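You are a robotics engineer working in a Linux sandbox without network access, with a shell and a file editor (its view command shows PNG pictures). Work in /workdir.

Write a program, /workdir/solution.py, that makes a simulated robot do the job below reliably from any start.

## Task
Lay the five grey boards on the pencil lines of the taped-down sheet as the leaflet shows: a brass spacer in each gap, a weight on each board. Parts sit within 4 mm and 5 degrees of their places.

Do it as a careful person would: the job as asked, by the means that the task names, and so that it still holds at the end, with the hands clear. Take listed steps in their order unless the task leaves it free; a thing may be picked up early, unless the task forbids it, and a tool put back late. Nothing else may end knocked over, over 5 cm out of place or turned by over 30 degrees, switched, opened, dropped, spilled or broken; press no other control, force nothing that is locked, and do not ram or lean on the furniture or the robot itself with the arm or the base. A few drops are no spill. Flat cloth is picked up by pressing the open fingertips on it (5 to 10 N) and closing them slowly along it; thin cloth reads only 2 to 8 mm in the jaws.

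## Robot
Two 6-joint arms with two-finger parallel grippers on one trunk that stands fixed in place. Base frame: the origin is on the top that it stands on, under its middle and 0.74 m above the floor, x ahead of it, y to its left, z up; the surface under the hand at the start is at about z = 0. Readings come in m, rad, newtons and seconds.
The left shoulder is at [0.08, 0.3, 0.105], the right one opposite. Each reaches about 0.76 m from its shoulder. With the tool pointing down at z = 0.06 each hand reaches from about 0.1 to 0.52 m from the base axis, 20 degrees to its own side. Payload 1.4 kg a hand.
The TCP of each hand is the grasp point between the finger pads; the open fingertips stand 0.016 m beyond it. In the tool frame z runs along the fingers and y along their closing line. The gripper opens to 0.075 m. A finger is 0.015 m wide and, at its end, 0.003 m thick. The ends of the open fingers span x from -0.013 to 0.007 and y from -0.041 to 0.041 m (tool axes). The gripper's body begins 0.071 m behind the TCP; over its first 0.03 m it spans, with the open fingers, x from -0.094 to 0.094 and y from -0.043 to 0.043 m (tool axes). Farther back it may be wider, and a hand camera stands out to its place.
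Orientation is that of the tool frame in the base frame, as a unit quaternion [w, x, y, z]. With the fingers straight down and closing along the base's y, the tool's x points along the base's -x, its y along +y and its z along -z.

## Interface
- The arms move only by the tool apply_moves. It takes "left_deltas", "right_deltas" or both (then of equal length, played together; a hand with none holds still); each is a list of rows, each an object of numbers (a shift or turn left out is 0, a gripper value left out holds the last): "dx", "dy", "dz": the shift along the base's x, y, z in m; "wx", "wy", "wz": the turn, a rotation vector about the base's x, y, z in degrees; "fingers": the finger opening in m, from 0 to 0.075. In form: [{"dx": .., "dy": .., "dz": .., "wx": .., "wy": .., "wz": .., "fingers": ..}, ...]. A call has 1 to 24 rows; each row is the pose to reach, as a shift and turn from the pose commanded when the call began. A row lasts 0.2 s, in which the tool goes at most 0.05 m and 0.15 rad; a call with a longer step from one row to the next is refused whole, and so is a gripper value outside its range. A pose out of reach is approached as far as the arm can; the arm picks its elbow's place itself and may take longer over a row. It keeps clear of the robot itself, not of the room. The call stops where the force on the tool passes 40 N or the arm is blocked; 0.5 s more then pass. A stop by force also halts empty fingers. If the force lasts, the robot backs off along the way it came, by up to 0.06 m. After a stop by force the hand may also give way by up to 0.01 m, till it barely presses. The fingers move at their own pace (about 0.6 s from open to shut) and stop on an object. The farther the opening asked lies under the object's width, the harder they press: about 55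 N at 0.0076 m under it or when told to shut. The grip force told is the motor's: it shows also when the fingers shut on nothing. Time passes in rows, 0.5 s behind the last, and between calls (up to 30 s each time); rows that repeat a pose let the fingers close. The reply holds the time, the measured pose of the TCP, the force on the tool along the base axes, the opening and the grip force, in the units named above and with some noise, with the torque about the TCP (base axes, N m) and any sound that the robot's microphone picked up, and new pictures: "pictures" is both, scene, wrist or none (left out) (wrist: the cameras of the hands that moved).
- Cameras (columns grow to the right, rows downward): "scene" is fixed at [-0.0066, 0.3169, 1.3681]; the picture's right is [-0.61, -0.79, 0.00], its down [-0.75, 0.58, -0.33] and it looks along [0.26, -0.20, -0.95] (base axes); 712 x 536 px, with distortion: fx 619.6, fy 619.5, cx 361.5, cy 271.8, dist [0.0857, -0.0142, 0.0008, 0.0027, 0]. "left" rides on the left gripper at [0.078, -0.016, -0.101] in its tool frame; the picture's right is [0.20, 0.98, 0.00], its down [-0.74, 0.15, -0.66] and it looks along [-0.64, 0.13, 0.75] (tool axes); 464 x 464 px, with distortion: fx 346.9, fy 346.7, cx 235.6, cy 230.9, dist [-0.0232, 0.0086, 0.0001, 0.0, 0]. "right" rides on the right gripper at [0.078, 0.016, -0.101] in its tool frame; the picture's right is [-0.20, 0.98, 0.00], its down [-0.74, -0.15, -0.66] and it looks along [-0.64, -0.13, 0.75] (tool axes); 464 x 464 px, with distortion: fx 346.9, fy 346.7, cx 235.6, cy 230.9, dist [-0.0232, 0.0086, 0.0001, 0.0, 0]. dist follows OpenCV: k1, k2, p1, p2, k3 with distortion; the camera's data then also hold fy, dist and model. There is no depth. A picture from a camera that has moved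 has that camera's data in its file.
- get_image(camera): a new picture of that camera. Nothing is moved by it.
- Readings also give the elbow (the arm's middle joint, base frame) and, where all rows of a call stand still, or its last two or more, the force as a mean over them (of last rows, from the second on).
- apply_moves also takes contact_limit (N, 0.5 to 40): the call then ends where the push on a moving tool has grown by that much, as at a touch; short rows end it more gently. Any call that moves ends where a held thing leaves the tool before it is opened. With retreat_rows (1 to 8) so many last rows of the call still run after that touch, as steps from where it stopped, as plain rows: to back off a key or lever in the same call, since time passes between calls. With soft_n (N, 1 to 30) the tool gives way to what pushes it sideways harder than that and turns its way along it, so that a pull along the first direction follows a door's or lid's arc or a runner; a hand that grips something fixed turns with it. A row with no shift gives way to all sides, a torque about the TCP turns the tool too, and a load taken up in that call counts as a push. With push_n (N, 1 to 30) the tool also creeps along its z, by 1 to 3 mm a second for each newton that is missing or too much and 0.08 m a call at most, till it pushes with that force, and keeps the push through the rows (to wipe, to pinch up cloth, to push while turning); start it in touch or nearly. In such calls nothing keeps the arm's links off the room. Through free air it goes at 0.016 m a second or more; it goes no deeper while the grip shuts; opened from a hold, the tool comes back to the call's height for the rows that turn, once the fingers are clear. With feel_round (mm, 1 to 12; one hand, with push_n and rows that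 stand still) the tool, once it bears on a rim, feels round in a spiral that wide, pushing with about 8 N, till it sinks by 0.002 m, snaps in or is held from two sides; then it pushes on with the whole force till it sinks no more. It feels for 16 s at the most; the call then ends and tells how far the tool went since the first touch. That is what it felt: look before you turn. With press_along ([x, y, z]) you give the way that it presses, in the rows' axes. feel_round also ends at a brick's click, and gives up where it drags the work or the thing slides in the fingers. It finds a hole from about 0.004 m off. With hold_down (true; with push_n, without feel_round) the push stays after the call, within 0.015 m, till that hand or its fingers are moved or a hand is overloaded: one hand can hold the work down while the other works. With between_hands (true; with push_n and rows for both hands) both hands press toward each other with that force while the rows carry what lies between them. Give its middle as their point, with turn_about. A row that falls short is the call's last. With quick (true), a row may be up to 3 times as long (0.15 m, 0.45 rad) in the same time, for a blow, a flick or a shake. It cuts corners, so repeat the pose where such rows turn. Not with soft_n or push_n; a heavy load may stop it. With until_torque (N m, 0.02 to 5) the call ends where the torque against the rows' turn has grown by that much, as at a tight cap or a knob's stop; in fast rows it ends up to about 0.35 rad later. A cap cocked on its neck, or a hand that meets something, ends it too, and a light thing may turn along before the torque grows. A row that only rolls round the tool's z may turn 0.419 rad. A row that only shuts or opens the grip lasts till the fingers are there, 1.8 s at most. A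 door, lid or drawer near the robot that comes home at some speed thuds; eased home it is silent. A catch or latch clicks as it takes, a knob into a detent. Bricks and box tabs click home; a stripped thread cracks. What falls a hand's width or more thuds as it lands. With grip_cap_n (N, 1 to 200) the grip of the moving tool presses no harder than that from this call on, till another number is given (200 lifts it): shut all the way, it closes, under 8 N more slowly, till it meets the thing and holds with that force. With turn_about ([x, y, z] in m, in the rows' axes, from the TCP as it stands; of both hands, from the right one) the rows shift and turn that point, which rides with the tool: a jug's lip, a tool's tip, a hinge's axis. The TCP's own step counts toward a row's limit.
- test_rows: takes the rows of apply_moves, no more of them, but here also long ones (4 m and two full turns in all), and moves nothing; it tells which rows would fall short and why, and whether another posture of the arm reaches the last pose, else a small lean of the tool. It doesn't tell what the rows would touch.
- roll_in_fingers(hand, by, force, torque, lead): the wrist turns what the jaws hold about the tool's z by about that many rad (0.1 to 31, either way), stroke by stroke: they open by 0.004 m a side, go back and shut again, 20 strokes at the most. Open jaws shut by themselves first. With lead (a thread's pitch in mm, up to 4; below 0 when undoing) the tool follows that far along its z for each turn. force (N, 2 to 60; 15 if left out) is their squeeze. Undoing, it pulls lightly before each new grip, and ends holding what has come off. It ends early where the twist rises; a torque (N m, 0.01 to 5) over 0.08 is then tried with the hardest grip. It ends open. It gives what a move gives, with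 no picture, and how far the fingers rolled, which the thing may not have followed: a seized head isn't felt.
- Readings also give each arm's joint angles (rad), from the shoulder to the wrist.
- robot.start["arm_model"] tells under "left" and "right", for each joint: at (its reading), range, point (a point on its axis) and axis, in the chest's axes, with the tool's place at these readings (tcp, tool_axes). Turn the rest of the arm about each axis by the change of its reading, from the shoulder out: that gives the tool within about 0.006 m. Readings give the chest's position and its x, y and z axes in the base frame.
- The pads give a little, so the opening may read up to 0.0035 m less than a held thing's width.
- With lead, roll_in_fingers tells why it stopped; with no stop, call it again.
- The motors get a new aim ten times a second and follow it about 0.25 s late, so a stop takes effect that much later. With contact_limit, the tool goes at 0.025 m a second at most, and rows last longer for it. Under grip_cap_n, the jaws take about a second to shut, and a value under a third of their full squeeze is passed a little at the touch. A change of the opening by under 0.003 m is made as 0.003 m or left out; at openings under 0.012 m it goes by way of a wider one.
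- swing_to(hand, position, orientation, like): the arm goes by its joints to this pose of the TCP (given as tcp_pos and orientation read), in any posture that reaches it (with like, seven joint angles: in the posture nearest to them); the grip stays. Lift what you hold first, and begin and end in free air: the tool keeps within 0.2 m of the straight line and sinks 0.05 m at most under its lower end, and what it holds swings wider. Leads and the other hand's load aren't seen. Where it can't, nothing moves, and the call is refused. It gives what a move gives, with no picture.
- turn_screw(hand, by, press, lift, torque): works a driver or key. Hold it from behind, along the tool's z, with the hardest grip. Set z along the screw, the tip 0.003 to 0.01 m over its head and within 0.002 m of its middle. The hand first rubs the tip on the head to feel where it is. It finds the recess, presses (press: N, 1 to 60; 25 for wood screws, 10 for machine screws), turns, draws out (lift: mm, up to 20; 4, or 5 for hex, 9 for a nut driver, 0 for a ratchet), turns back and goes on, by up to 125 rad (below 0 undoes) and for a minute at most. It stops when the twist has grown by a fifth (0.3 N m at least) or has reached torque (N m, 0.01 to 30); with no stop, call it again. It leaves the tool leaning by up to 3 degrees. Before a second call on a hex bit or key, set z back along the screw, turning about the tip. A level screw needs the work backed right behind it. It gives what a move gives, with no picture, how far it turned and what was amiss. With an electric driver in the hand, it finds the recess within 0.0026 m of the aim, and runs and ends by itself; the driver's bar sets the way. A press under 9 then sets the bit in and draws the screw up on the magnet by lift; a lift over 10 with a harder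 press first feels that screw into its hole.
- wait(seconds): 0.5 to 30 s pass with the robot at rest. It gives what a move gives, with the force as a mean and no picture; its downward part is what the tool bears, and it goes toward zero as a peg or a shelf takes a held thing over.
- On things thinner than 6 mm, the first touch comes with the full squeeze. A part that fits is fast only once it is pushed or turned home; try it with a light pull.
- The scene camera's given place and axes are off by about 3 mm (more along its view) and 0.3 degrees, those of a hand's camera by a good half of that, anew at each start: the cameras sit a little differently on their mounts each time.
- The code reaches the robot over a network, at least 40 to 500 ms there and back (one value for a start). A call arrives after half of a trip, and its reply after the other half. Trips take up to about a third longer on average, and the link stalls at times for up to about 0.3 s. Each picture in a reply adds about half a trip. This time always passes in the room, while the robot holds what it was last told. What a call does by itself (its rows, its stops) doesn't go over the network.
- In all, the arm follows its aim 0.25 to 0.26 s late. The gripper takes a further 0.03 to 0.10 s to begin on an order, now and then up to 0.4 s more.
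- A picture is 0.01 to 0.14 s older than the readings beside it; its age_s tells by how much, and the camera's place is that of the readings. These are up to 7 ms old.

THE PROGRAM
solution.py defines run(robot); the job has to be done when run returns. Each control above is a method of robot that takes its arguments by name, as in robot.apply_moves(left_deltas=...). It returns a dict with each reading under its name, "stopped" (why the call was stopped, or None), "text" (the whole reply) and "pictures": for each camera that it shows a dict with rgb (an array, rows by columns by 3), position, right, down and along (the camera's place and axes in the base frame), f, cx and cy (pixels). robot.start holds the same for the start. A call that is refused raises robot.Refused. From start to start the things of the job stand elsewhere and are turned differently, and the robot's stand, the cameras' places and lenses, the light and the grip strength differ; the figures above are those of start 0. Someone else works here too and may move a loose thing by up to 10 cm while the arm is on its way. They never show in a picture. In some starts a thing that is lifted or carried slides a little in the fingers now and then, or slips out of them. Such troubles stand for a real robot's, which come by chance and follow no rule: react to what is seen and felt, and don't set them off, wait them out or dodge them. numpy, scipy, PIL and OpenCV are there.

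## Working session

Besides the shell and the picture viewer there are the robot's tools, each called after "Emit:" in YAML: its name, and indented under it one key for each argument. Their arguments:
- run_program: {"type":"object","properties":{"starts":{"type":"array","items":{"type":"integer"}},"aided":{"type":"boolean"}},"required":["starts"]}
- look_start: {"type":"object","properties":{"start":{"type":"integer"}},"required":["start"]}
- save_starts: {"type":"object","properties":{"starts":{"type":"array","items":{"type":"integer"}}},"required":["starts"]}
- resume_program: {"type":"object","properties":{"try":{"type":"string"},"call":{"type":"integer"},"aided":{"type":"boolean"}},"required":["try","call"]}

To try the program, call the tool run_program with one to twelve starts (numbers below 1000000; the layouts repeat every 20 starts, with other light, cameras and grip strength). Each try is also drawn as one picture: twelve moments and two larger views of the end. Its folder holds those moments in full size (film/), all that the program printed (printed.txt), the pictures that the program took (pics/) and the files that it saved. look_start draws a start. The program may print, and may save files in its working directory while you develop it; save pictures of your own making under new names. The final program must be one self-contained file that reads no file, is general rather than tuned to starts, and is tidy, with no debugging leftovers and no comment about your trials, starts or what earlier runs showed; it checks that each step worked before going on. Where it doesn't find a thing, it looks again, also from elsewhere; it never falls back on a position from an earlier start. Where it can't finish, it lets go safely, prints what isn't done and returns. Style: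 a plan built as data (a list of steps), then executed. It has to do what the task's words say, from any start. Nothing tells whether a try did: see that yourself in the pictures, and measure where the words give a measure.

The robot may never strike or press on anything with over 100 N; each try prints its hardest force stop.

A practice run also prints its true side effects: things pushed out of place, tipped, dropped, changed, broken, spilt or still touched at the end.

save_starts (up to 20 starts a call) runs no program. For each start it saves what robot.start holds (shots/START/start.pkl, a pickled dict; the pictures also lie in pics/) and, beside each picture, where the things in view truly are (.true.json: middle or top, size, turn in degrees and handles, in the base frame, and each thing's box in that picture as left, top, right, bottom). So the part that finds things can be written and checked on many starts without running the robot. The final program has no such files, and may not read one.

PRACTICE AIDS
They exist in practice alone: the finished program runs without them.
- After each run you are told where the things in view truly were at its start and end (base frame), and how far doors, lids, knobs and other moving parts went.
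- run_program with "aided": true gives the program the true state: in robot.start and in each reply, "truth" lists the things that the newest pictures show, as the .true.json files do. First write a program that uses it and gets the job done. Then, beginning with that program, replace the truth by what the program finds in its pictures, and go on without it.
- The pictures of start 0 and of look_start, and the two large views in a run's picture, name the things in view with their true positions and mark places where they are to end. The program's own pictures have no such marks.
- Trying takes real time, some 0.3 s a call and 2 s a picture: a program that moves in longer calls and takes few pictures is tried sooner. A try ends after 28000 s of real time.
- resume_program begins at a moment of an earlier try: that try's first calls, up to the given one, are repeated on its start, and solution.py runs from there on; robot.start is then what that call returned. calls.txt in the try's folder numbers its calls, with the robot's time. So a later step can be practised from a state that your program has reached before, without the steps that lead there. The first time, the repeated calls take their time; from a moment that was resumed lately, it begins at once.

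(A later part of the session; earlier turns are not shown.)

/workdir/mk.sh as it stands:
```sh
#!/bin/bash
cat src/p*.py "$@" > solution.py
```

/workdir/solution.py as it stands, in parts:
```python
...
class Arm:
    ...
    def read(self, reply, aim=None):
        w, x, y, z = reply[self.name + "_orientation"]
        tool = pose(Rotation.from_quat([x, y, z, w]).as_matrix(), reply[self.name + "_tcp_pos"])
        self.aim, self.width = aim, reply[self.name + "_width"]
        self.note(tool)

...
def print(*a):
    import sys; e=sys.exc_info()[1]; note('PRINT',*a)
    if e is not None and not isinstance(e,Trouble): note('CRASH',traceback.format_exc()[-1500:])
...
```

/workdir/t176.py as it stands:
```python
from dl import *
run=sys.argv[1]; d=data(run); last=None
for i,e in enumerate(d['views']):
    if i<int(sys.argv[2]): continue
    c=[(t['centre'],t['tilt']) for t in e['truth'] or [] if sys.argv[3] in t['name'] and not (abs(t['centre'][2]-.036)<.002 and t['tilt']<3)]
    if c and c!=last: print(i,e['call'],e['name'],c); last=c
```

```bash
cd /workdir && cat src/p5_things.py
```

```text
# ---------------------------------------------------------------- the things

@dataclass(eq=False)
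class Kind:
    """A sort of thing: its shape, and the poses in which it may rest over a spot of the table."""
    name: str
    solids: list
    mass: float
    rests: list
    symmetries: np.ndarray

    @property
    def stuff(self):
        return self.solids[0].stuff

    @cached_property
    def core(self):
        """Points well inside the parts that are made of the thing's main stuff."""
        shares = grid(*[np.linspace(-0.4, 0.4, n) for n in (4, 3, 2)])
        return np.vstack([
            shares * solid.size * ([0.75, 0.75, 1] if solid.round else 1) + solid.corners.mean(0)
            for solid in self.solids if solid.stuff == self.stuff])


@dataclass(eq=False)
class Thing:
    """`measured`: seen closely since it was last touched; `laid`: and found to lie well.

    A wall that has `fallen` may lean on anything or lie on other boards.
    """
    kind: Kind
    pose: np.ndarray
    fallen: bool = False
    laid: bool = False
    measured: bool = False

    @property
    def middle(self):
        return carried(self.pose, self.kind.core.mean(0))

    @property
    def flat(self):
        return self.kind.stuff == "card" and abs(self.pose[2, 2]) > 0.95 and not self.fallen

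    def hulls(self, frame=np.eye(4)):
        return [carried(frame @ self.pose, solid.corners) for solid in self.kind.solids]


def resting(solids, rotation, height=0.0):
    """The pose in which a turned shape stands over the origin."""
    corners = np.vstack([solid.corners for solid in solids]) @ rotation.T
    middle = solids[0].corners.mean(0) @ rotation.T
    return pose(rotation, [-middle[0], -middle[1], height - corners[:, 2].min()])


def board_kind(name, x, y, rests):
    solids = [Solid((x, y, BOARD), -BOARD / 2, stuff="card")]
    return Kind(name, solids, 0.02, [resting(solids, *rest) for rest in rests],
                pose(turn(np.pi * np.array([0 * X, X, Y, Z]))))


def weight_kind(name, diameter, mass):
    solids = [Solid((diameter, diameter, 0.0256), 0, True, "iron", 0.7 * MM),
              Solid((0.0177, 0.0177, 0.0089), 0.0346, True, "brass", 0.5 * MM),
              Solid((0.01, 0.01, 0.009), 0.0256, True)]
    return Kind(name, solids, mass, [resting(solids, about(X, tilt * DEG)) for tilt in (0, 90)],
                pose(about(Z, np.arange(0, 360, 10) * DEG)))


def spacer_kind():
    solids = [Solid((0.0257, 0.0113, 0.0187), 0.004, stuff="brass", bevel=1.2 * MM),
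              Solid((0.07, 0.0218, 0.0023), 0.002, stuff="brass", bevel=0.8 * MM),
              Solid((0.07, 0.0054, 0.002), 0, stuff="brass")]
    leans = [0 * X, 0.5 * X, 0.3 * Y, 105 * DEG * X]
    return Kind("spacer", solids, 0.08, [resting(solids, turn(lean)) for lean in leans],
                pose(about(Z, np.array([0, np.pi]))))


FLAT, HOLDER_HEIGHT = np.eye(3), 0.025
FLOOR = board_kind("floor board", *FLOOR_SIZE, [(about(X, 90 * DEG), 0.006), (FLAT, 0)])
LONG_WALL = board_kind("long wall", FLOOR_SIZE[0], WALL_HEIGHT, [(FLAT, 0.02), (FLAT, 0)])
SHORT_WALL = board_kind("short wall", FLOOR_SIZE[1], WALL_HEIGHT, [(FLAT, 0.02), (FLAT, 0)])
LARGE_WEIGHT = weight_kind("large weight", 0.0515, 0.43)
SMALL_WEIGHT = weight_kind("small weight", 0.0294, 0.16)
SPACER = spacer_kind()
WALLS = [LONG_WALL, SHORT_WALL]
WALL_LEANS = [(0 * X, height) for height in (BOARD, 0.012, 0.023)]
WALL_LEANS += [(lean * DEG, 0) for lean in (7 * Y, 15 * Y, 25 * Y, 25 * X, 50 * X, 72 * X)]
NUMBERS = {FLOOR: 1, LONG_WALL: 2, SHORT_WALL: 2, LARGE_WEIGHT: 1, SMALL_WEIGHT: 4, SPACER: 4}
FAMILIES = [[LARGE_WEIGHT, SMALL_WEIGHT], [SPACER], WALLS, [FLOOR]]


def by_face(kind, frame):
    """Whether a thing is known by one face alone: lying boards are, as their rims are dim."""
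    return kind.stuff == "card" and abs(frame[2, 2]) > 0.3


def outline(view, kind, frame, spacing=5.0):
    """Points on a thing's outline in a view: for each stuff the points and outward normals."""
    rims, found = [], {}
    for solid in kind.solids:
        corners = solid.kernel
        if by_face(kind, frame):
            corners = corners[4:] if (view.place - frame[:3, 3]) @ frame[:3, 2] > 0 else corners[:4]
        corners = carried(frame, corners)
        pixels = view.project(corners)
        order = cv2.convexHull(pixels.astype(np.float32), returnPoints=False).ravel()
        order = np.r_[order, order[0]]
        sides = np.diff(pixels[order], axis=0)
        rims.append((solid, corners[order], pixels[order], unit(sides)[:, ::-1] * [1, -1],
                     np.r_[0, np.cumsum(length(sides))]))
    lowest = HOLDER_HEIGHT if kind is FLOOR and not by_face(kind, frame) else -np.inf
    for solid, corners, pixels, normals, run in (rim for rim in rims if rim[0].stuff):
        stations = np.linspace(0, run[-1], int(np.clip(run[-1] / spacing, 16, 90)), endpoint=False)
        stations += stations[1] / 2
        normals = normals[np.clip(np.searchsorted(run, stations) - 1, 0, len(normals) - 1)]
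        points = np.stack([np.interp(stations, run, column) for column in corners.T], -1)
        points += solid.bevel * normals @ view.camera[:3, :2].T
        spots, shown = view.project(points), points[:, 2] > lowest
        for other, _, rim, outward, _ in rims:
            if other is not solid and other.stuff != "iron":
                beyond = ((spots[:, None] - rim[:-1]) * outward).sum(-1).max(1)
                shown &= beyond > view.pixels_for(other.bevel, frame[:3, 3]) - 0.1
        found.setdefault(solid.stuff, []).append(np.c_[points, normals][shown])
    return {stuff: np.vstack(rows) for stuff, rows in found.items()}


def seek_edges(view, stuff, pixels, normals, reach, innermost):
    """How far out along the normals a stuff ends, whether it does, and where that can be seen."""
    offsets = np.arange(-reach - 4, reach + 4.1, 0.5 if reach < 5 else 1.0)
    scan = pixels[:, None] + offsets[:, None] * normals[:, None]
    span, rows = round(3 / (offsets[1] - offsets[0])), np.arange(len(pixels))
    free = ndimage.minimum_filter1d(view.on(view.free, scan), span + 1, axis=1)
    inside = np.cumsum(view.on(view.stuff[stuff], scan), axis=1) / span
    fall = np.zeros(inside.shape)
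    fall[:, span:-span] = 2 * inside[:, span:-span] - inside[:, :-2 * span] - inside[:, 2 * span:]
    best = (fall * free - 0.4 * np.abs(offsets) / (reach + 4)).argmax(1)
    found, seen = (fall * free)[rows, best] > 0.45, free[:, len(offsets) // 2]
    if reach >= 5:
        return offsets[best] + 0.5, found, seen
    along = normals[:, None, ::-1] * [1, -1]
    colours = np.mean([sample(view.smooth, scan + k * along) for k in (-1.2, 0, 1.2)], axis=0)
    change = length(ndimage.gaussian_filter1d(colours, 1.2, axis=1, order=1, mode="nearest"))
    change *= np.abs(offsets - offsets[best, None]) < (5 if innermost else 3)
    if innermost:
        crest = (change >= ndimage.maximum_filter1d(change, 3, axis=1)) & (change > 0.013)
        best, found = crest.argmax(1), found & crest.any(1)
    else:
        best = change.argmax(1)
    best = np.clip(best, 1, len(offsets) - 2)
    before, top, after = (change[rows, best + k] for k in (-1, 0, 1))
    fine = np.clip(0.5 * (after - before) / (2 * top - before - after + 1e-9), -1, 1)
    return offsets[best] + 0.5 * fine, found, seen


def outline_misses(view, kind, frame, reach, pivot):
    """For a thing's outline in a view: slopes, misses in pixels, found and seen."""
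    parts = []
    for stuff, rows in outline(view, kind, frame).items():
        points, normals = rows[:, :3], rows[:, 3:]
        edges = seek_edges(view, stuff, view.project(points), normals, reach, by_face(kind, frame))
        parts.append((view.slopes(points, normals, pivot), *edges))
    return [np.concatenate(column) for column in zip(*parts)]


def trusted(misses, found, reach):
    """Weights for misses that were sought so many pixels far; large ones count little."""
    scale = max(0.4 * reach, 0.8)
    return found / (1 + (misses / scale) ** 2) ** 2 / scale ** 2 / 2


def fit(thing, views, spread, reach=0.012, pivot=None):
    """Where a thing's outline fits views best, and the share of it that they bear out.

    It is sought up to `reach` away, and each view may be shifted by about its doubt.
    """
    start = shift(thing.pose[:3, 3] if pivot is None else pivot)
    body = inverse(start) @ thing.pose

    def misses_in(frame, radius, offsets):
        for view, offset in zip(views, np.reshape(offsets, (-1, 3))):
            pixels, moved = max(view.pixels_for(radius, frame[:3, 3]), 2.0), shift(offset) @ frame
            misses = outline_misses(view, thing.kind, moved @ body, round(pixels), moved[:3, 3])
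            yield pixels, *misses

    def measure(frame, radius, *offsets):
        parts = []
        for own, result in zip(np.eye(len(views)), misses_in(frame, radius, offsets)):
            pixels, slopes, misses, found, _ = result
            parts.append((np.hstack([slopes, np.kron(own, slopes[:, 3:])]), misses,
                          trusted(misses, found, pixels)))
        return [np.concatenate(column) for column in zip(*parts)]

    radii = [reach * share for share in (1, 1, 0.7, 0.5, 0.3, 0.2, 0.1)] + [0, 0]
    doubts = np.repeat([view.doubt for view in views], 3)
    frame, offsets = refine(start, measure, np.r_[spread, doubts], radii)
    borne, in_sight = 0, 0.1
    for view, (_, _, misses, found, seen) in zip(views, misses_in(frame, 0, offsets)):
        scale = 0.9 + view.pixels_for(0.5 * MM, frame[:3, 3])
        borne += (found * seen * np.exp(-(misses / scale) ** 2 / 2)).mean()
        in_sight += seen.mean()
    return frame @ body, borne / in_sight


def rest_spread(thing, height=0.004):
    """How far a thing that was roughly found may be turned and shifted."""
    tilt = 0.3 if thing.kind is SPACER or thing.fallen else 0.03
    return np.array([tilt, tilt, 0.3, 0.02, 0.02, 0.008 if thing.fallen else height])


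def unblocked(room, views, thing):
    """The views without what covers a thing, or would merge with it from behind."""
    def hinders(view, other):
        if other.flat or thing.flat:
            return not other.flat
        nearer = length(other.middle - view.place) < length(thing.middle - view.place)
        return nearer or other.kind.stuff in [solid.stuff for solid in thing.kind.solids]

    others = [other for other in room.things if other is not thing]
    return [view.past([other for other in others if hinders(view, other)]) for view in views]


def best_views(room, views, thing, count=3):
    """The nearest views that show most of a thing."""
    core = carried(thing.pose, thing.kind.core)
    views = unblocked(room, [view for view in views if view.shows(core).mean() > 0.4], thing)
    views.sort(key=lambda view: -view.shows(core).mean() / length(view.place - thing.middle))
    return [view for view in views[:count] if view.shows(core).mean() > 0.4]


def covered(views, kind, points):
    """The share of some points on which a view shows a kind's stuff, summed over views."""
    return sum(view.shows(points, view.stuff[kind.stuff]).mean(-1) for view in views)


def lacking(kind, things):
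    return sum(thing.kind is kind for thing in things) < NUMBERS[kind]


def likest(family, frame, views, others):
    """The thing of a family that fits best about a pose, and how well.

    In doubt it is of a kind that the other things lack, and else a wall is short.
    """
    tries = []
    for kind in family:
        thing = Thing(kind, frame)
        thing.pose, borne = fit(thing, views, rest_spread(thing))
        favour = 0.15 * lacking(kind, others) - 0.05 * (kind is LONG_WALL)
        tries.append((borne + favour, thing, borne))
    return max(tries, key=lambda entry: entry[0])[1:]


def identify(room, family, spot, views):
    """The thing of a family that best explains the views near a spot, and how well it does."""
    span = 0.012 if family[0].stuff != "card" else 0.036
    base = spot * [1, 1, 0] + room.ground(spot) * Z
    shifts = pose(place=base + grid(*[np.linspace(-span, span, 7)] * 2, [0]))
    yaws = pose(about(Z, np.arange(0, 360, 15) * DEG))
    tries = []
    for kind in family:
        rests = kind.rests[1:] if kind.stuff == "card" and base[2] else kind.rests
        for rank, rest in enumerate(rests):
            turns = yaws[:1 if kind.solids[0].round else 12] if rest[2, 2] > 0.999 else yaws
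            frames = shifts[:, None] @ turns @ rest
            shares = covered(views, kind, carried(frames, kind.core))
            shares -= length(frames[..., :2, 3] - spot[:2])
            if kind.stuff == "card":
                shares -= 0.7 * covered(views, kind, carried(frames, 1.5 * kind.core))
            for column in np.argsort(-shares.max(0))[:2]:
                guess = Thing(kind, frames[shares[:, column].argmax(), column])
                frame, borne = fit(guess, views, rest_spread(guess))
                tries.append((frame, borne - 0.03 * (rank > 0)))
    return likest(family, max(tries, key=lambda entry: entry[1])[0], views, room.things)


def identify_fallen(room, family, spot, views):
    """Likewise for a wall that lies anyhow; it has to explain card that nothing known explains."""
    bare = [view.past(room.things) for view in views]
    places = spot * [1, 1, 0] + grid(*[np.linspace(-0.066, 0.066, 12)] * 2, [0])
    grounds = np.unique(room.ground(places))
    yaws, tries = pose(about(Z, np.arange(0, 360, 15) * DEG)), []
    for kind, (lean, height), ground in itertools.product(family, WALL_LEANS, grounds):
        rest = resting(kind.solids, turn(lean), ground + height)
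        frames = shift(places)[:, None] @ yaws[:24 if lean.any() else 12] @ rest
        cores = carried(frames, kind.core)
        shares = (covered(views, kind, cores) + covered(bare, kind, cores)
                  - covered(bare, kind, carried(frames, 1.5 * kind.core)))
        for column in np.argsort(-shares.max(0))[:2]:
            guess = Thing(kind, frames[shares[:, column].argmax(), column], fallen=True)
            guess.pose, borne = fit(guess, views, rest_spread(guess))
            new = covered(bare, kind, carried(guess.pose, kind.core)) > 0.15 * len(views)
            tries.append((guess, borne * new - 0.15 / len(views)))
    return max(tries, key=lambda entry: entry[1])


def detect(room, family, views, spots, method=identify):
    """Add to the room the things of a family that views show near some spots."""
    kind = family[0]
    xs, ys = (np.arange(column.min() - 0.04, column.max() + 0.04, 0.004) for column in spots.T[:2])
    points = grid(xs, ys, [0]).reshape(len(xs), len(ys), 3)
    wanted = KDTree(spots).query(points)[0] < 0.045
    points[..., 2] = room.ground(points) + carried(kind.rests[0], kind.core.mean(0))[2]
    votes, voters = np.zeros(points.shape[:2]), np.full(points.shape[:2], 3.0)
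    for view in views:
        view = view.past([thing for thing in room.things
                          if thing.kind.stuff == kind.stuff or not thing.flat])
        pixels = view.project(points)
        say = view.on(view.free, pixels) / length(points - view.place) ** 2
        votes += say * view.on(view.stuff[kind.stuff], pixels)
        voters += say
    votes = wanted * ndimage.gaussian_filter(votes / voters, 3 if kind.stuff == "card" else 1.2)
    for _ in range(16):
        peak = np.unravel_index(votes.argmax(), votes.shape)
        if votes[peak] < 0.3:
            break
        spot = points[peak]
        votes[length(points - spot) < (0.045 if kind.stuff == "card" else 0.022)] = 0
        near = [view for view in views if view.shows(spot, view.stuff[kind.stuff])]
        near = best_views(room, near, Thing(kind, shift(spot * [1, 1, 0]) @ kind.rests[0]))
        if not near:
            continue
        thing, borne = method(room, family, spot, near)
        if borne < (0.6 if kind.stuff == "card" else 0.52):
            continue
        near = best_views(room, views, thing) or near
        if fit(thing, near, rest_spread(thing))[1] > 0.35 and admit(room, thing):
            for solid in thing.kind.solids:
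                votes[solid.distance(carried(inverse(thing.pose), points)) < 0.012] = 0


def detect_at_places(room, views, least):
    """Add to the room the things that lie near their places, if views bear them out so well."""
    for guess in reversed(room.places):
        taken = any(overlap(guess, thing) > 0.3 for thing in room.things)
        if not taken and (near := best_views(room, views, guess)):
            frame, borne = fit(guess, near, rest_spread(guess, 0.002) / 2)
            if borne > least and covered(near, guess.kind, carried(frame, guess.kind.core)) > 0.3:
                admit(room, Thing(guess.kind, frame))


def detect_floor(room, views, spots):
    """Seek the floor board on the sheet; this comes first, for its halves look like walls."""
    on_sheet = [thing for thing in room.things if room.ground(thing.middle)]
    if room.ground(spots).any() and lacking(FLOOR, on_sheet):
        doubtful = [thing for thing in on_sheet if thing.kind in WALLS and not thing.laid]
        room.things = [thing for thing in room.things if thing not in doubtful]
        detect(room, [FLOOR], views, spots[room.ground(spots) > 0])


def overlap(thing, other):
    """The share of a thing that lies in another one, or close by it if they are of one stuff."""
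    core = carried(inverse(other.pose) @ thing.pose, thing.kind.core)
    away = np.min([solid.distance(core) for solid in other.kind.solids], axis=0)
    return (away < (0.008 if thing.kind.stuff == other.kind.stuff else 0)).mean()


def admit(room, thing):
    """Add a thing to the room if it can be where it seems to be; tells whether it can.

    A fallen wall may lie on other boards. A loose one that it wholly covers is that wall itself.
    """
    x, y, z = carried(inverse(room.sheet), thing.middle)
    rivals = [other for other in room.things if not thing.fallen or other.kind.stuff != "card"]
    beyond = x < TABLE_NEAR + z or y > TABLE_LEFT - 0.02
    if beyond or any(overlap(thing, other) > 0.3 for other in rivals):
        return False
    room.things = [other for other in room.things if other.laid or overlap(other, thing) < 0.9]
    room.things.append(thing)
    return True


def take_stock(room, views, spots):
    """Bring the room's things up to date with views of the region round some spots.

    A laid part that seems to have moved is only marked, to be measured closely.
    """
    for thing in list(room.things):
        near, others = best_views(room, views, thing), set(room.things) - {thing}
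        if not near or length(spots - thing.middle * [1, 1, 0]).min() > 0.04:
            continue
        frame, borne = fit(thing, near, rest_spread(thing, 0.002) / 2, 0.008)
        if thing.laid:
            corners = thing.kind.solids[0].corners * (not thing.kind.solids[0].round)
            moved = length((carried(frame, corners) - carried(thing.pose, corners))[:, :2]).max()
            thing.laid = thing.measured = borne > 0.45 and moved < 1.8 * MM
        elif borne < 0.5 or (thing.kind in WALLS
                             and likest(WALLS, frame, near, others)[0].kind is not thing.kind):
            room.things.remove(thing)
        else:
            thing.pose, thing.measured = frame, False
    detect_at_places(room, views, 0.65)
    detect_floor(room, views, spots)
    for family in 2 * FAMILIES:  # what is found at first explains what hides the rest
        detect(room, family, views, spots)
    detect_at_places(room, views, 0.52)
    if missing := [kind for kind in WALLS if lacking(kind, room.things)]:
        detect(room, missing, views, spots, identify_fallen)
    for thing in room.things:
        local = carried(inverse(thing.pose), room.doubtful)
        room.vote(np.where(thing.kind.solids[0].distance(local) < 0.035, np.inf, 0))
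    for view in views:
        carve(room, view)


def carve(room, view):
    """Vote for the space through which a view shows the table or something low on it.

    Card counts against it, for a standing board is all but lost to views along it.
    """
    parts = view.stuff["wood"] | view.stuff["brass"] | view.stuff["iron"]
    parts = ndimage.binary_dilation(parts, iterations=3)
    hulls = [hull for thing in room.things for hull in thing.hulls() if hull[:, 2].max() < 0.06]
    low = view.stuff["table"] | parts | view.shadow(room.mat + hulls, 4)
    low = (cv2.medianBlur(low.astype(np.uint8), 3) > 0) & view.free
    cells = room.doubtful
    pixels, berth = view.project(cells), view.pixels_for(0.005 + view.doubt, cells)
    room.vote((view.on(ndimage.distance_transform_edt(low), pixels) > berth)
              - 0.6 * view.on(view.stuff["card"] & view.free & ~low, pixels))
```

Emit:
run_program:
  starts: [288,289,290,291,292,293,294,295]
  aided: true

```text
start 288: the program ran to its end; ended at 1490 s after 653 calls; force stops 0; side effects: none; picture: runs/051_start288/film.png
truly, at the start (base frame, m): grey floor board middle [0.515, -0.3, 0.061], turned 0.0 degrees; long wall board middle [0.469, 0.385, 0.021], turned -91.0 degrees; long wall board middle [0.464, 0.305, 0.021], turned -84.0 degrees; short wall board middle [0.324, 0.382, 0.021], turned -91.0 degrees; short wall board middle [0.322, 0.3, 0.021], turned -87.0 degrees; brass spacer middle [0.453, -0.248, 0.012], turned 1.0 degrees; brass spacer middle [0.385, -0.15, 0.009], turned 180.0 degrees; brass spacer middle [0.09, -0.112, 0.012], turned 112.0 degrees; brass spacer middle [0.236, -0.398, 0.012], turned -111.0 degrees; large iron weight middle [0.61, -0.344, 0.022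], turned 112.0 degrees; small iron weight middle [0.467, -0.38, 0.022], turned -154.0 degrees; small iron weight middle [0.444, -0.139, 0.022], turned 179.0 degrees; small iron weight middle [0.398, -0.262, 0.022], turned -9.0 degrees; six-sided bottom board middle [0.33, -0.475, 0.059], turned -180.0 degrees; small wall board middle [0.31, -0.615, 0.029], turned -90.0 degrees; small wall board middle [0.346, -0.615, 0.029], turned -90.0 degrees
truly, at the end (base frame, m): grey floor board middle [0.375, 0.061, 0.013], turned -90.0 degrees; long wall board middle [0.375, 0.148, 0.013], turned -90.0 degrees; long wall board middle [0.374, -0.026, 0.013], turned -90.0 degrees; short wall board middle [0.277, 0.059, 0.013], turned 180.0 degrees; short wall board middle [0.471, 0.059, 0.013], turned 180.0 degrees; brass spacer middle [0.443, 0.059, 0.024], turned -180.0 degrees; brass spacer middle [0.305, 0.06, 0.024], turned -1.0 degrees; brass spacer middle [0.374, 0.002, 0.024], turned -90.0 degrees; brass spacer middle [0.372, 0.119, 0.024], turned 91.0 degrees; large iron weight middle [0.374, 0.06, 0.036], turned 149.0 degrees; small iron weight middle [0.375, 0.148, 0.036], turned -86.0 degrees; small iron weight middle [0.276, 0.06, 0.036], turned 134.0 degrees; small iron weight middle [0.471, 0.059, 0.036], turned -153.0 degrees; small iron weight middle [0.375, -0.028, 0.036], turned -8.0 degrees; six-sided bottom board middle [0.33, -0.475, 0.059], turned -180.0 degrees; small wall board middle [0.31, -0.615, 0.029], turned -90.0 degrees

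start 289: the program ran to its end; ended at 1582 s after 676 calls; force stops 0; side effects: none; picture: runs/051_start289/film.png
truly, at the start (base frame, m): grey floor board middle [0.515, -0.3, 0.061], turned 0.0 degrees; long wall board middle [0.471, 0.385, 0.021], turned -90.0 degrees; long wall board middle [0.465, 0.306, 0.021], turned -85.0 degrees; short wall board middle [0.318, 0.394, 0.021], turned -83.0 degrees; short wall board middle [0.327, 0.309, 0.021], turned -90.0 degrees; brass spacer middle [0.661, -0.183, 0.012], turned 162.0 degrees; brass spacer middle [0.206, -0.272, 0.012], turned 49.0 degrees; brass spacer middle [0.349, -0.358, 0.017], turned -162.0 degrees; large iron weight middle [0.403, -0.184, 0.022], turned 11.0 degrees; small iron weight middle [0.375, -0.121, 0.022], turned 153.0 degrees; small iron weight middle [0.148, -0.132, 0.022], turned 82.0 degrees; small iron weight middle [0.453, -0.257, 0.022], turned -52.0 degrees; small iron weight middle [0.13, -0.348, 0.022], turned 21.0 degrees; six-sided bottom board middle [0.33, -0.475, 0.059], turned -180.0 degrees; pressing pad middle [0.465, -0.475, 0.015], turned -90.0 degrees; leaflet middle [0.644, 0.09, 0.133], turned -90.0 degrees
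truly, at the end (base frame, m): grey floor board middle [0.375, 0.059, 0.013], turned -90.0 degrees; long wall board middle [0.375, 0.146, 0.013], turned -90.0 degrees; long wall board middle [0.374, -0.027, 0.013], turned -90.0 degrees; short wall board middle [0.278, 0.061, 0.013], turned 180.0 degrees; short wall board middle [0.473, 0.059, 0.013], turned -180.0 degrees; brass spacer middle [0.377, 0.117, 0.024], turned -90.0 degrees; brass spacer middle [0.306, 0.062, 0.024], turned -179.0 degrees; brass spacer middle [0.376, 0.001, 0.024], turned 90.0 degrees; brass spacer middle [0.443, 0.06, 0.024], turned 1.0 degrees; large iron weight middle [0.374, 0.06, 0.036], turned 19.0 degrees; small iron weight middle [0.473, 0.06, 0.036], turned -173.0 degrees; small iron weight middle [0.374, 0.15, 0.036], turned 99.0 degrees; small iron weight middle [0.375, -0.027, 0.036], turned -51.0 degrees; small iron weight middle [0.277, 0.061, 0.036], turned 46.0 degrees; six-sided bottom board middle [0.33, -0.475, 0.059], turned -180.0 degrees; small wall board middle [0.31, -0.615, 0.029], turned -90.0 degrees

start 290: the program ran to its end; ended at 1544 s after 700 calls; force stops 0; side effects: none; picture: runs/051_start290/film.png
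truly, at the start (base frame, m): grey floor board middle [0.515, -0.35, 0.061], turned 0.0 degrees; long wall board middle [0.472, 0.34, 0.021], turned -88.0 degrees; long wall board middle [0.47, 0.248, 0.021], turned -96.0 degrees; short wall board middle [0.326, 0.336, 0.021], turned -85.0 degrees; short wall board middle [0.322, 0.248, 0.021], turned -80.0 degrees; brass spacer middle [0.336, -0.166, 0.009], turned 104.0 degrees; brass spacer middle [0.169, -0.114, 0.012], turned 42.0 degrees; brass spacer middle [0.391, -0.428, 0.012], turned -71.0 degrees; brass spacer middle [0.189, -0.375, 0.012], turned -126.0 degrees; large iron weight middle [0.586, -0.241, 0.022], turned 57.0 degrees; small iron weight middle [0.683, -0.296, 0.022], turned -47.0 degrees; small iron weight middle [0.555, -0.43, 0.022], turned 170.0 degrees; small iron weight middle [0.463, -0.172, 0.022], turned -140.0 degrees; small iron weight middle [0.442, -0.23, 0.022], turned -124.0 degrees; six-sided bottom board middle [0.33, -0.525, 0.059], turned -180.0 degrees; pressing pad middle [0.465, -0.525, 0.015], turned -90.0 degrees
truly, at the end (base frame, m): grey floor board middle [0.374, 0.009, 0.013], turned -90.0 degrees; long wall board middle [0.375, 0.096, 0.013], turned -90.0 degrees; long wall board middle [0.375, -0.079, 0.013], turned -90.0 degrees; short wall board middle [0.277, 0.009, 0.013], turned -180.0 degrees; short wall board middle [0.47, 0.01, 0.013], turned 180.0 degrees; brass spacer middle [0.305, 0.011, 0.024], turned 0.0 degrees; brass spacer middle [0.441, 0.009, 0.024], turned 0.0 degrees; brass spacer middle [0.376, 0.067, 0.024], turned 90.0 degrees; brass spacer middle [0.375, -0.049, 0.024], turned -90.0 degrees; large iron weight middle [0.375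, 0.012, 0.036], turned 65.0 degrees; small iron weight middle [0.276, 0.012, 0.036], turned -40.0 degrees; small iron weight middle [0.374, -0.079, 0.036], turned 172.0 degrees; small iron weight middle [0.472, 0.01, 0.036], turned -135.0 degrees; small iron weight middle [0.375, 0.1, 0.036], turned -79.0 degrees; six-sided bottom board middle [0.33, -0.525, 0.059], turned -180.0 degrees; small wall board middle [0.31, -0.665, 0.029], turned -90.0 degrees

start 291: the program ran to its end; ended at 1329 s after 612 calls; force stops 0; side effects: none; picture: runs/051_start291/film.png
truly, at the start (base frame, m): grey floor board middle [0.515, -0.1, 0.061], turned 0.0 degrees; long wall board middle [0.476, 0.593, 0.021], turned -91.0 degrees; long wall board middle [0.472, 0.5, 0.021], turned -92.0 degrees; short wall board middle [0.318, 0.585, 0.021], turned -83.0 degrees; short wall board middle [0.312, 0.491, 0.021], turned -90.0 degrees; brass spacer middle [0.337, -0.015, 0.021], turned 35.0 degrees; brass spacer middle [0.179, -0.152, 0.012], turned -105.0 degrees; brass spacer middle [0.439, -0.114, 0.012], turned -178.0 degrees; brass spacer middle [0.401, -0.183, 0.012], turned -90.0 degrees; large iron weight middle [0.426, -0.01, 0.022], turned 66.0 degrees; small iron weight middle [0.234, -0.05, 0.022], turned -173.0 degrees; small iron weight middle [0.433, 0.071, 0.022], turned -10.0 degrees; small iron weight middle [0.649, -0.028, 0.022], turned 133.0 degrees; small iron weight middle [0.537, 0.014, 0.022], turned -41.0 degrees; six-sided bottom board middle [0.33, -0.275, 0.059], turned -180.0 degrees; pressing pad middle [0.465, -0.275, 0.015], turned -90.0 degrees
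truly, at the end (base frame, m): grey floor board middle [0.375, 0.259, 0.013], turned -90.0 degrees; long wall board middle [0.375, 0.346, 0.013], turned -90.0 degrees; long wall board middle [0.375, 0.173, 0.013], turned -90.0 degrees; short wall board middle [0.278, 0.26, 0.013], turned -180.0 degrees; short wall board middle [0.472, 0.261, 0.013], turned 0.0 degrees; brass spacer middle [0.374, 0.317, 0.024], turned 90.0 degrees; brass spacer middle [0.444, 0.261, 0.024], turned 0.0 degrees; brass spacer middle [0.374, 0.201, 0.024], turned -90.0 degrees; brass spacer middle [0.306, 0.26, 0.024], turned 0.0 degrees; large iron weight middle [0.374, 0.26, 0.036], turned 68.0 degrees; small iron weight middle [0.475, 0.26, 0.036], turned -111.0 degrees; small iron weight middle [0.373, 0.349, 0.036], turned -5.0 degrees; small iron weight middle [0.276, 0.26, 0.036], turned -173.0 degrees; small iron weight middle [0.374, 0.17, 0.036], turned -45.0 degrees; six-sided bottom board middle [0.33, -0.274, 0.059], turned 90.0 degrees; small wall board middle [0.454, -0.415, 0.029], turned -90.0 degrees

start 292: the program ran to its end; ended at 1269 s after 551 calls; force stops 0; side effects: none; picture: runs/051_start292/film.png
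truly, at the start (base frame, m): grey floor board middle [0.515, -0.3, 0.061], turned 0.0 degrees; long wall board middle [0.471, 0.383, 0.021], turned -84.0 degrees; long wall board middle [0.472, 0.3, 0.021], turned -92.0 degrees; short wall board middle [0.322, 0.39, 0.021], turned -91.0 degrees; short wall board middle [0.33, 0.306, 0.021], turned -83.0 degrees; brass spacer middle [0.337, -0.143, 0.021], turned -22.0 degrees; brass spacer middle [0.315, -0.212, 0.019], turned -90.0 degrees; brass spacer middle [0.338, -0.286, 0.021], turned 37.0 degrees; brass spacer middle [0.186, -0.287, 0.012], turned 18.0 degrees; large iron weight middle [0.444, -0.193, 0.022], turned 10.0 degrees; small iron weight middle [0.447, -0.393, 0.022], turned 177.0 degrees; small iron weight middle [0.622, -0.289, 0.022], turned -141.0 degrees; small iron weight middle [0.426, -0.309, 0.022], turned -118.0 degrees; small iron weight middle [0.292, -0.372, 0.022], turned 30.0 degrees; six-sided bottom board middle [0.33, -0.475, 0.059], turned -180.0 degrees; pressing pad middle [0.465, -0.475, 0.015], turned -90.0 degrees
truly, at the end (base frame, m): grey floor board middle [0.375, 0.059, 0.013], turned -90.0 degrees; long wall board middle [0.375, 0.146, 0.013], turned -90.0 degrees; long wall board middle [0.376, -0.028, 0.013], turned -90.0 degrees; short wall board middle [0.277, 0.059, 0.013], turned -180.0 degrees; short wall board middle [0.471, 0.061, 0.013], turned -180.0 degrees; brass spacer middle [0.442, 0.06, 0.024], turned 0.0 degrees; brass spacer middle [0.375, 0.001, 0.024], turned -90.0 degrees; brass spacer middle [0.376, 0.118, 0.024], turned 90.0 degrees; brass spacer middle [0.306, 0.059, 0.024], turned -180.0 degrees; large iron weight middle [0.375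, 0.059, 0.036], turned 23.0 degrees; small iron weight middle [0.474, 0.058, 0.036], turned -136.0 degrees; small iron weight middle [0.277, 0.061, 0.036], turned -71.0 degrees; small iron weight middle [0.376, 0.149, 0.036], turned -71.0 degrees; small iron weight middle [0.376, -0.029, 0.036], turned 33.0 degrees; six-sided bottom board middle [0.33, -0.475, 0.059], turned -180.0 degrees; small wall board middle [0.31, -0.615, 0.029], turned -90.0 degrees

start 293: the program ran to its end; ended at 1585 s after 651 calls; force stops 0; side effects: none; picture: runs/051_start293/film.png
truly, at the start (base frame, m): grey floor board middle [0.515, -0.1, 0.061], turned 0.0 degrees; long wall board middle [0.478, 0.583, 0.021], turned -93.0 degrees; long wall board middle [0.467, 0.503, 0.021], turned -88.0 degrees; short wall board middle [0.33, 0.584, 0.021], turned -94.0 degrees; short wall board middle [0.321, 0.499, 0.021], turned -87.0 degrees; brass spacer middle [0.693, -0.102, 0.012], turned -66.0 degrees; brass spacer middle [0.106, -0.099, 0.012], turned -34.0 degrees; brass spacer middle [0.422, -0.098, 0.012], turned -61.0 degrees; brass spacer middle [0.317, -0.127, 0.021], turned -26.0 degrees; large iron weight middle [0.492, 0.04, 0.022], turned 157.0 degrees; small iron weight middle [0.395, 0.056, 0.022], turned 139.0 degrees; small iron weight middle [0.16, 0.153, 0.022], turned -180.0 degrees; small iron weight middle [0.643, -0.027, 0.022], turned 41.0 degrees; small iron weight middle [0.388, -0.173, 0.022], turned -172.0 degrees; six-sided bottom board middle [0.33, -0.275, 0.059], turned -180.0 degrees; pressing pad middle [0.465, -0.275, 0.015], turned -90.0 degrees
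truly, at the end (base frame, m): grey floor board middle [0.375, 0.258, 0.013], turned -90.0 degrees; long wall board middle [0.375, 0.346, 0.013], turned -90.0 degrees; long wall board middle [0.374, 0.172, 0.013], turned -90.0 degrees; short wall board middle [0.279, 0.26, 0.013], turned 180.0 degrees; short wall board middle [0.473, 0.259, 0.013], turned 0.0 degrees; brass spacer middle [0.308, 0.261, 0.024], turned 0.0 degrees; brass spacer middle [0.375, 0.318, 0.024], turned 90.0 degrees; brass spacer middle [0.375, 0.2, 0.024], turned -90.0 degrees; brass spacer middle [0.444, 0.26, 0.024], turned 0.0 degrees; large iron weight middle [0.375, 0.261, 0.036], turned 158.0 degrees; small iron weight middle [0.474, 0.261, 0.036], turned 156.0 degrees; small iron weight middle [0.377, 0.349, 0.036], turned 179.0 degrees; small iron weight middle [0.274, 0.259, 0.036], turned 82.0 degrees; small iron weight middle [0.375, 0.171, 0.036], turned -98.0 degrees; small wall board middle [0.31, -0.415, 0.029], turned -90.0 degrees; small wall board middle [0.346, -0.415, 0.029], turned -90.0 degrees

start 294: the program ran to its end; ended at 1367 s after 652 calls; force stops 0; side effects: none; picture: runs/051_start294/film.png
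truly, at the start (base frame, m): grey floor board middle [0.515, -0.2, 0.061], turned 0.0 degrees; long wall board middle [0.472, 0.49, 0.021], turned -88.0 degrees; long wall board middle [0.472, 0.4, 0.021], turned -92.0 degrees; short wall board middle [0.329, 0.485, 0.021], turned -90.0 degrees; short wall board middle [0.322, 0.4, 0.021], turned -87.0 degrees; brass spacer middle [0.313, -0.017, 0.02], turned 113.0 degrees; brass spacer middle [0.374, -0.093, 0.014], turned -163.0 degrees; brass spacer middle [0.624, -0.101, 0.012], turned -118.0 degrees; brass spacer middle [0.421, -0.235, 0.012], turned 109.0 degrees; large iron weight middle [0.214, -0.106, 0.022], turned -170.0 degrees; small iron weight middle [0.431, -0.043, 0.022], turned 153.0 degrees; small iron weight middle [0.427, -0.167, 0.022], turned 73.0 degrees; small iron weight middle [0.495, -0.057, 0.022], turned 57.0 degrees; small iron weight middle [0.561, -0.283, 0.022], turned 160.0 degrees; six-sided bottom board middle [0.33, -0.375, 0.059], turned -180.0 degrees; pressing pad middle [0.465, -0.375, 0.015], turned -90.0 degrees
truly, at the end (base frame, m): grey floor board middle [0.374, 0.16, 0.013], turned -90.0 degrees; long wall board middle [0.374, 0.248, 0.013], turned -90.0 degrees; long wall board middle [0.375, 0.073, 0.013], turned -90.0 degrees; short wall board middle [0.278, 0.16, 0.013], turned 179.0 degrees; short wall board middle [0.47, 0.159, 0.013], turned 0.0 degrees; brass spacer middle [0.442, 0.161, 0.024], turned -180.0 degrees; brass spacer middle [0.373, 0.218, 0.024], turned -90.0 degrees; brass spacer middle [0.307, 0.159, 0.024], turned 0.0 degrees; brass spacer middle [0.374, 0.101, 0.024], turned 90.0 degrees; large iron weight middle [0.375, 0.159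, 0.036], turned -162.0 degrees; small iron weight middle [0.474, 0.16, 0.036], turned -165.0 degrees; small iron weight middle [0.376, 0.07, 0.036], turned 83.0 degrees; small iron weight middle [0.376, 0.248, 0.036], turned 59.0 degrees; small iron weight middle [0.277, 0.159, 0.036], turned -155.0 degrees; small wall board middle [0.31, -0.515, 0.029], turned -90.0 degrees; six-sided bottom board middle [0.33, -0.375, 0.059], turned -180.0 degrees

start 295: the program ran to its end; ended at 1754 s after 761 calls; force stops 0; side effects: none; picture: runs/051_start295/film.png
truly, at the start (base frame, m): grey floor board middle [0.515, -0.3, 0.061], turned 0.0 degrees; long wall board middle [0.472, 0.392, 0.021], turned -93.0 degrees; long wall board middle [0.467, 0.299, 0.021], turned -87.0 degrees; short wall board middle [0.327, 0.388, 0.021], turned -87.0 degrees; short wall board middle [0.319, 0.308, 0.021], turned -82.0 degrees; brass spacer middle [0.442, -0.329, 0.012], turned 59.0 degrees; brass spacer middle [0.559, -0.432, 0.012], turned 7.0 degrees; brass spacer middle [0.247, -0.202, 0.017], turned 80.0 degrees; brass spacer middle [0.404, -0.155, 0.012], turned 63.0 degrees; large iron weight middle [0.14, -0.19, 0.022], turned -177.0 degrees; small iron weight middle [0.409, -0.235, 0.022], turned -120.0 degrees; small iron weight middle [0.495, -0.124, 0.022], turned 11.0 degrees; six-sided bottom board middle [0.33, -0.475, 0.059], turned -180.0 degrees; pressing pad middle [0.465, -0.475, 0.015], turned -90.0 degrees; leaflet middle [0.644, 0.09, 0.133], turned -90.0 degrees; small wall board middle [0.382, -0.615, 0.029], turned -90.0 degrees
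truly, at the end (base frame, m): grey floor board middle [0.376, 0.06, 0.013], turned -90.0 degrees; long wall board middle [0.376, 0.147, 0.013], turned -90.0 degrees; long wall board middle [0.375, -0.027, 0.013], turned -90.0 degrees; short wall board middle [0.279, 0.06, 0.013], turned -179.0 degrees; short wall board middle [0.472, 0.062, 0.013], turned -179.0 degrees; brass spacer middle [0.444, 0.062, 0.024], turned -179.0 degrees; brass spacer middle [0.308, 0.06, 0.024], turned 0.0 degrees; brass spacer middle [0.376, 0.002, 0.024], turned 90.0 degrees; brass spacer middle [0.374, 0.118, 0.024], turned 90.0 degrees; large iron weight middle [0.377, 0.06, 0.036], turned 108.0 degrees; small iron weight middle [0.475, 0.06, 0.036], turned 47.0 degrees; small iron weight middle [0.375, -0.029, 0.036], turned -110.0 degrees; small iron weight middle [0.276, 0.061, 0.036], turned 150.0 degrees; small iron weight middle [0.375, 0.149, 0.036], turned 31.0 degrees; six-sided bottom board middle [0.33, -0.475, 0.059], turned -180.0 degrees; small wall board middle [0.31, -0.615, 0.029], turned -90.0 degrees
```

```bash
cd /workdir && export OMP_NUM_THREADS=1 && python t74.py 051 | tail -13; grep -H "PRINT" runs/051*/events.txt | grep -v "All steps" | cut -c10-170; python t176.py 051_start291 0 "six-sided" | head -20
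```

```text
                fbom    lwem    lwar    lwal    swaf    swan    sspf    sspl    sspr    sspn    swef    swel    swer    swen
051_start288 1.0/1.1 1.0/1.0 1.0/0.6 2.0/2.0 1.0/1.5 2.2/1.8 1.0/0.8 3.2/2.3 1.0/0.9 2.0/1.4 3.2/2.5 1.0/1.2 1.0/1.5 0.0/1.1
051_start289 1.0/1.1 1.0/0.8 1.4/1.9 0.0/0.3 2.2/2.1 1.4/1.3 0.0/0.2 2.2/2.9 1.4/1.7 2.2/1.7 1.0/0.8 1.4/0.8 2.0/1.6 1.4/1.6
051_start290 1.4/1.5 2.0/1.9 3.0/2.2 0.0/0.3 1.0/0.7 2.2/2.2 2.2/1.7 1.4/1.1 1.0/0.7 2.2/1.8 2.0/2.2 1.0/1.0 1.0/1.2 2.0/1.5
051_start291 1.0/0.6 1.0/1.1 1.0/1.5 0.0/1.1 1.4/2.0 1.0/1.1 1.4/2.5 1.4/0.5 1.4/0.5 1.0/0.8 1.0/1.0 2.0/1.4 1.4/1.9 0.0/0.3
051_start292 1.0/1.2 1.0/1.3 2.2/2.2 0.0/0.9 1.0/2.0 2.2/1.8 1.0/1.4 1.0/1.7 1.0/0.6 1.4/0.7 2.0/1.5 1.0/1.1 1.0/1.5 1.4/1.4
051_start293 2.0/1.7 1.0/0.6 2.2/2.3 0.0/1.1 2.2/2.1 0.0/0.2 1.0/2.1 0.0/0.9 2.0/1.8 1.4/1.8 1.0/1.1 2.0/2.1 0.0/0.6 2.2/2.3
051_start294 1.0/0.4 1.0/0.5 1.0/1.7 2.2/1.7 1.4/0.6 1.0/0.4 1.4/0.6 2.0/1.6 1.4/0.7 1.0/1.3 0.0/0.2 1.4/1.4 1.4/2.1 1.4/1.8
051_start295 1.0/1.1 2.0/2.0 1.0/1.5 1.4/2.0 2.2/2.6 0.0/0.5 2.2/2.7 1.0/0.2 1.0/1.0 1.0/0.7 1.0/1.6 0.0/0.7 0.0/1.0 1.0/0.9
  mean along    -0.1    -0.1     0.3     0.0     0.0    -0.3    -0.2    -0.4     0.1     0.2     0.3     0.1     0.0     0.4
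    sd along     0.6     0.9     0.7     0.5     1.1     0.7     1.0     1.6     0.8     1.0     0.8     1.2     0.7     1.0
    mean out    -0.6     0.1     1.4     0.6     0.5     1.1    -0.1    -0.2     0.9     0.6    -0.5     0.0    -0.1    -0.1
      sd out     0.9     0.9     0.9     0.9     1.1     0.8     1.1     0.7     0.6     1.1     1.3     0.7     0.9     0.9
start288/events.txt:  356    792 PRINT lay spacer (left): the spacer is not where it was thought to be
start290/events.txt:  377    852 PRINT lay spacer (left): the right arm stopped short (stopped in row 5 (right hand): the held thing left the tool; the commanded
start290/events.txt:  477   1083 PRINT lay spacer (near): the spacer is not where it was thought to be
start291/events.txt:  384    848 PRINT lay spacer (near): the spacer is not where it was thought to be
start293/events.txt:  178    463 PRINT lay large weight (middle): the large weight is not where it was thought to be
start295/events.txt:  125    312 PRINT lay floor board (middle): the right arm stopped short (stopped in row 11 (right hand): the held thing left the tool; the c
start295/events.txt:  256    617 PRINT lay long wall (left): the left arm stopped short (stopped in row 15 (left hand): the held thing left the tool; the command
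start295/events.txt:  275    649 PRINT fallen long wall [396.2 228.3 10.6] t18
start295/events.txt:  692   1605 PRINT lay small weight (near): the right arm stopped short (stopped in row 6 (right hand): the held thing left the tool; the com
0 3 scene [([0.33, -0.275, 0.059], 90)]
127 414 left [([0.33, -0.274, 0.059], 90)]
```

```bash
cd /workdir && cp -r src old/src_0104j && ./mk.sh && export OMP_NUM_THREADS=1 && python -c "import solution" && python - <<'E'
import ast,re,collections
src=open('/workdir/solution.py').read()
t=ast.parse(src)
names=collections.Counter(re.findall(r'[A-Za-z_]\w*',src))
defs=[]
for n in ast.walk(t):
    if isinstance(n,(ast.FunctionDef,ast.ClassDef)): defs.append(n.name)
for n in t.body:
    if isinstance(n,ast.Assign):
        for x in ast.walk(n.targets[0]):
            if isinstance(x,ast.Name): defs.append(x.id)
    if isinstance(n,(ast.Import,ast.ImportFrom)):
        defs+= [a.asname or a.name for a in n.names]
print([d for d in defs if names[d]<2])
# unused args / locals
for n in ast.walk(t):
    if isinstance(n,ast.FunctionDef):
        loads={x.id for x in ast.walk(n) if isinstance(x,ast.Name) and isinstance(x.ctx,ast.Load)}
        aug={x.target.id for x in ast.walk(n) if isinstance(x,ast.AugAssign) and isinstance(x.target,ast.Name)}
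        st={x.id for x in ast.walk(n) if isinstance(x,ast.Name) and isinstance(x.ctx,ast.Store)}|{a.arg for a in n.args.args}
        u=st-loads-aug-{'_','self'}
        if u: print(n.name,u)
print(re.findall(r'open\(|pickle|truth|\.json',src))
E
python -m pyflakes solution.py 2>&1 | head -3
```

```text
['__lt__']
[]
python3.13: No module named pyflakes
```

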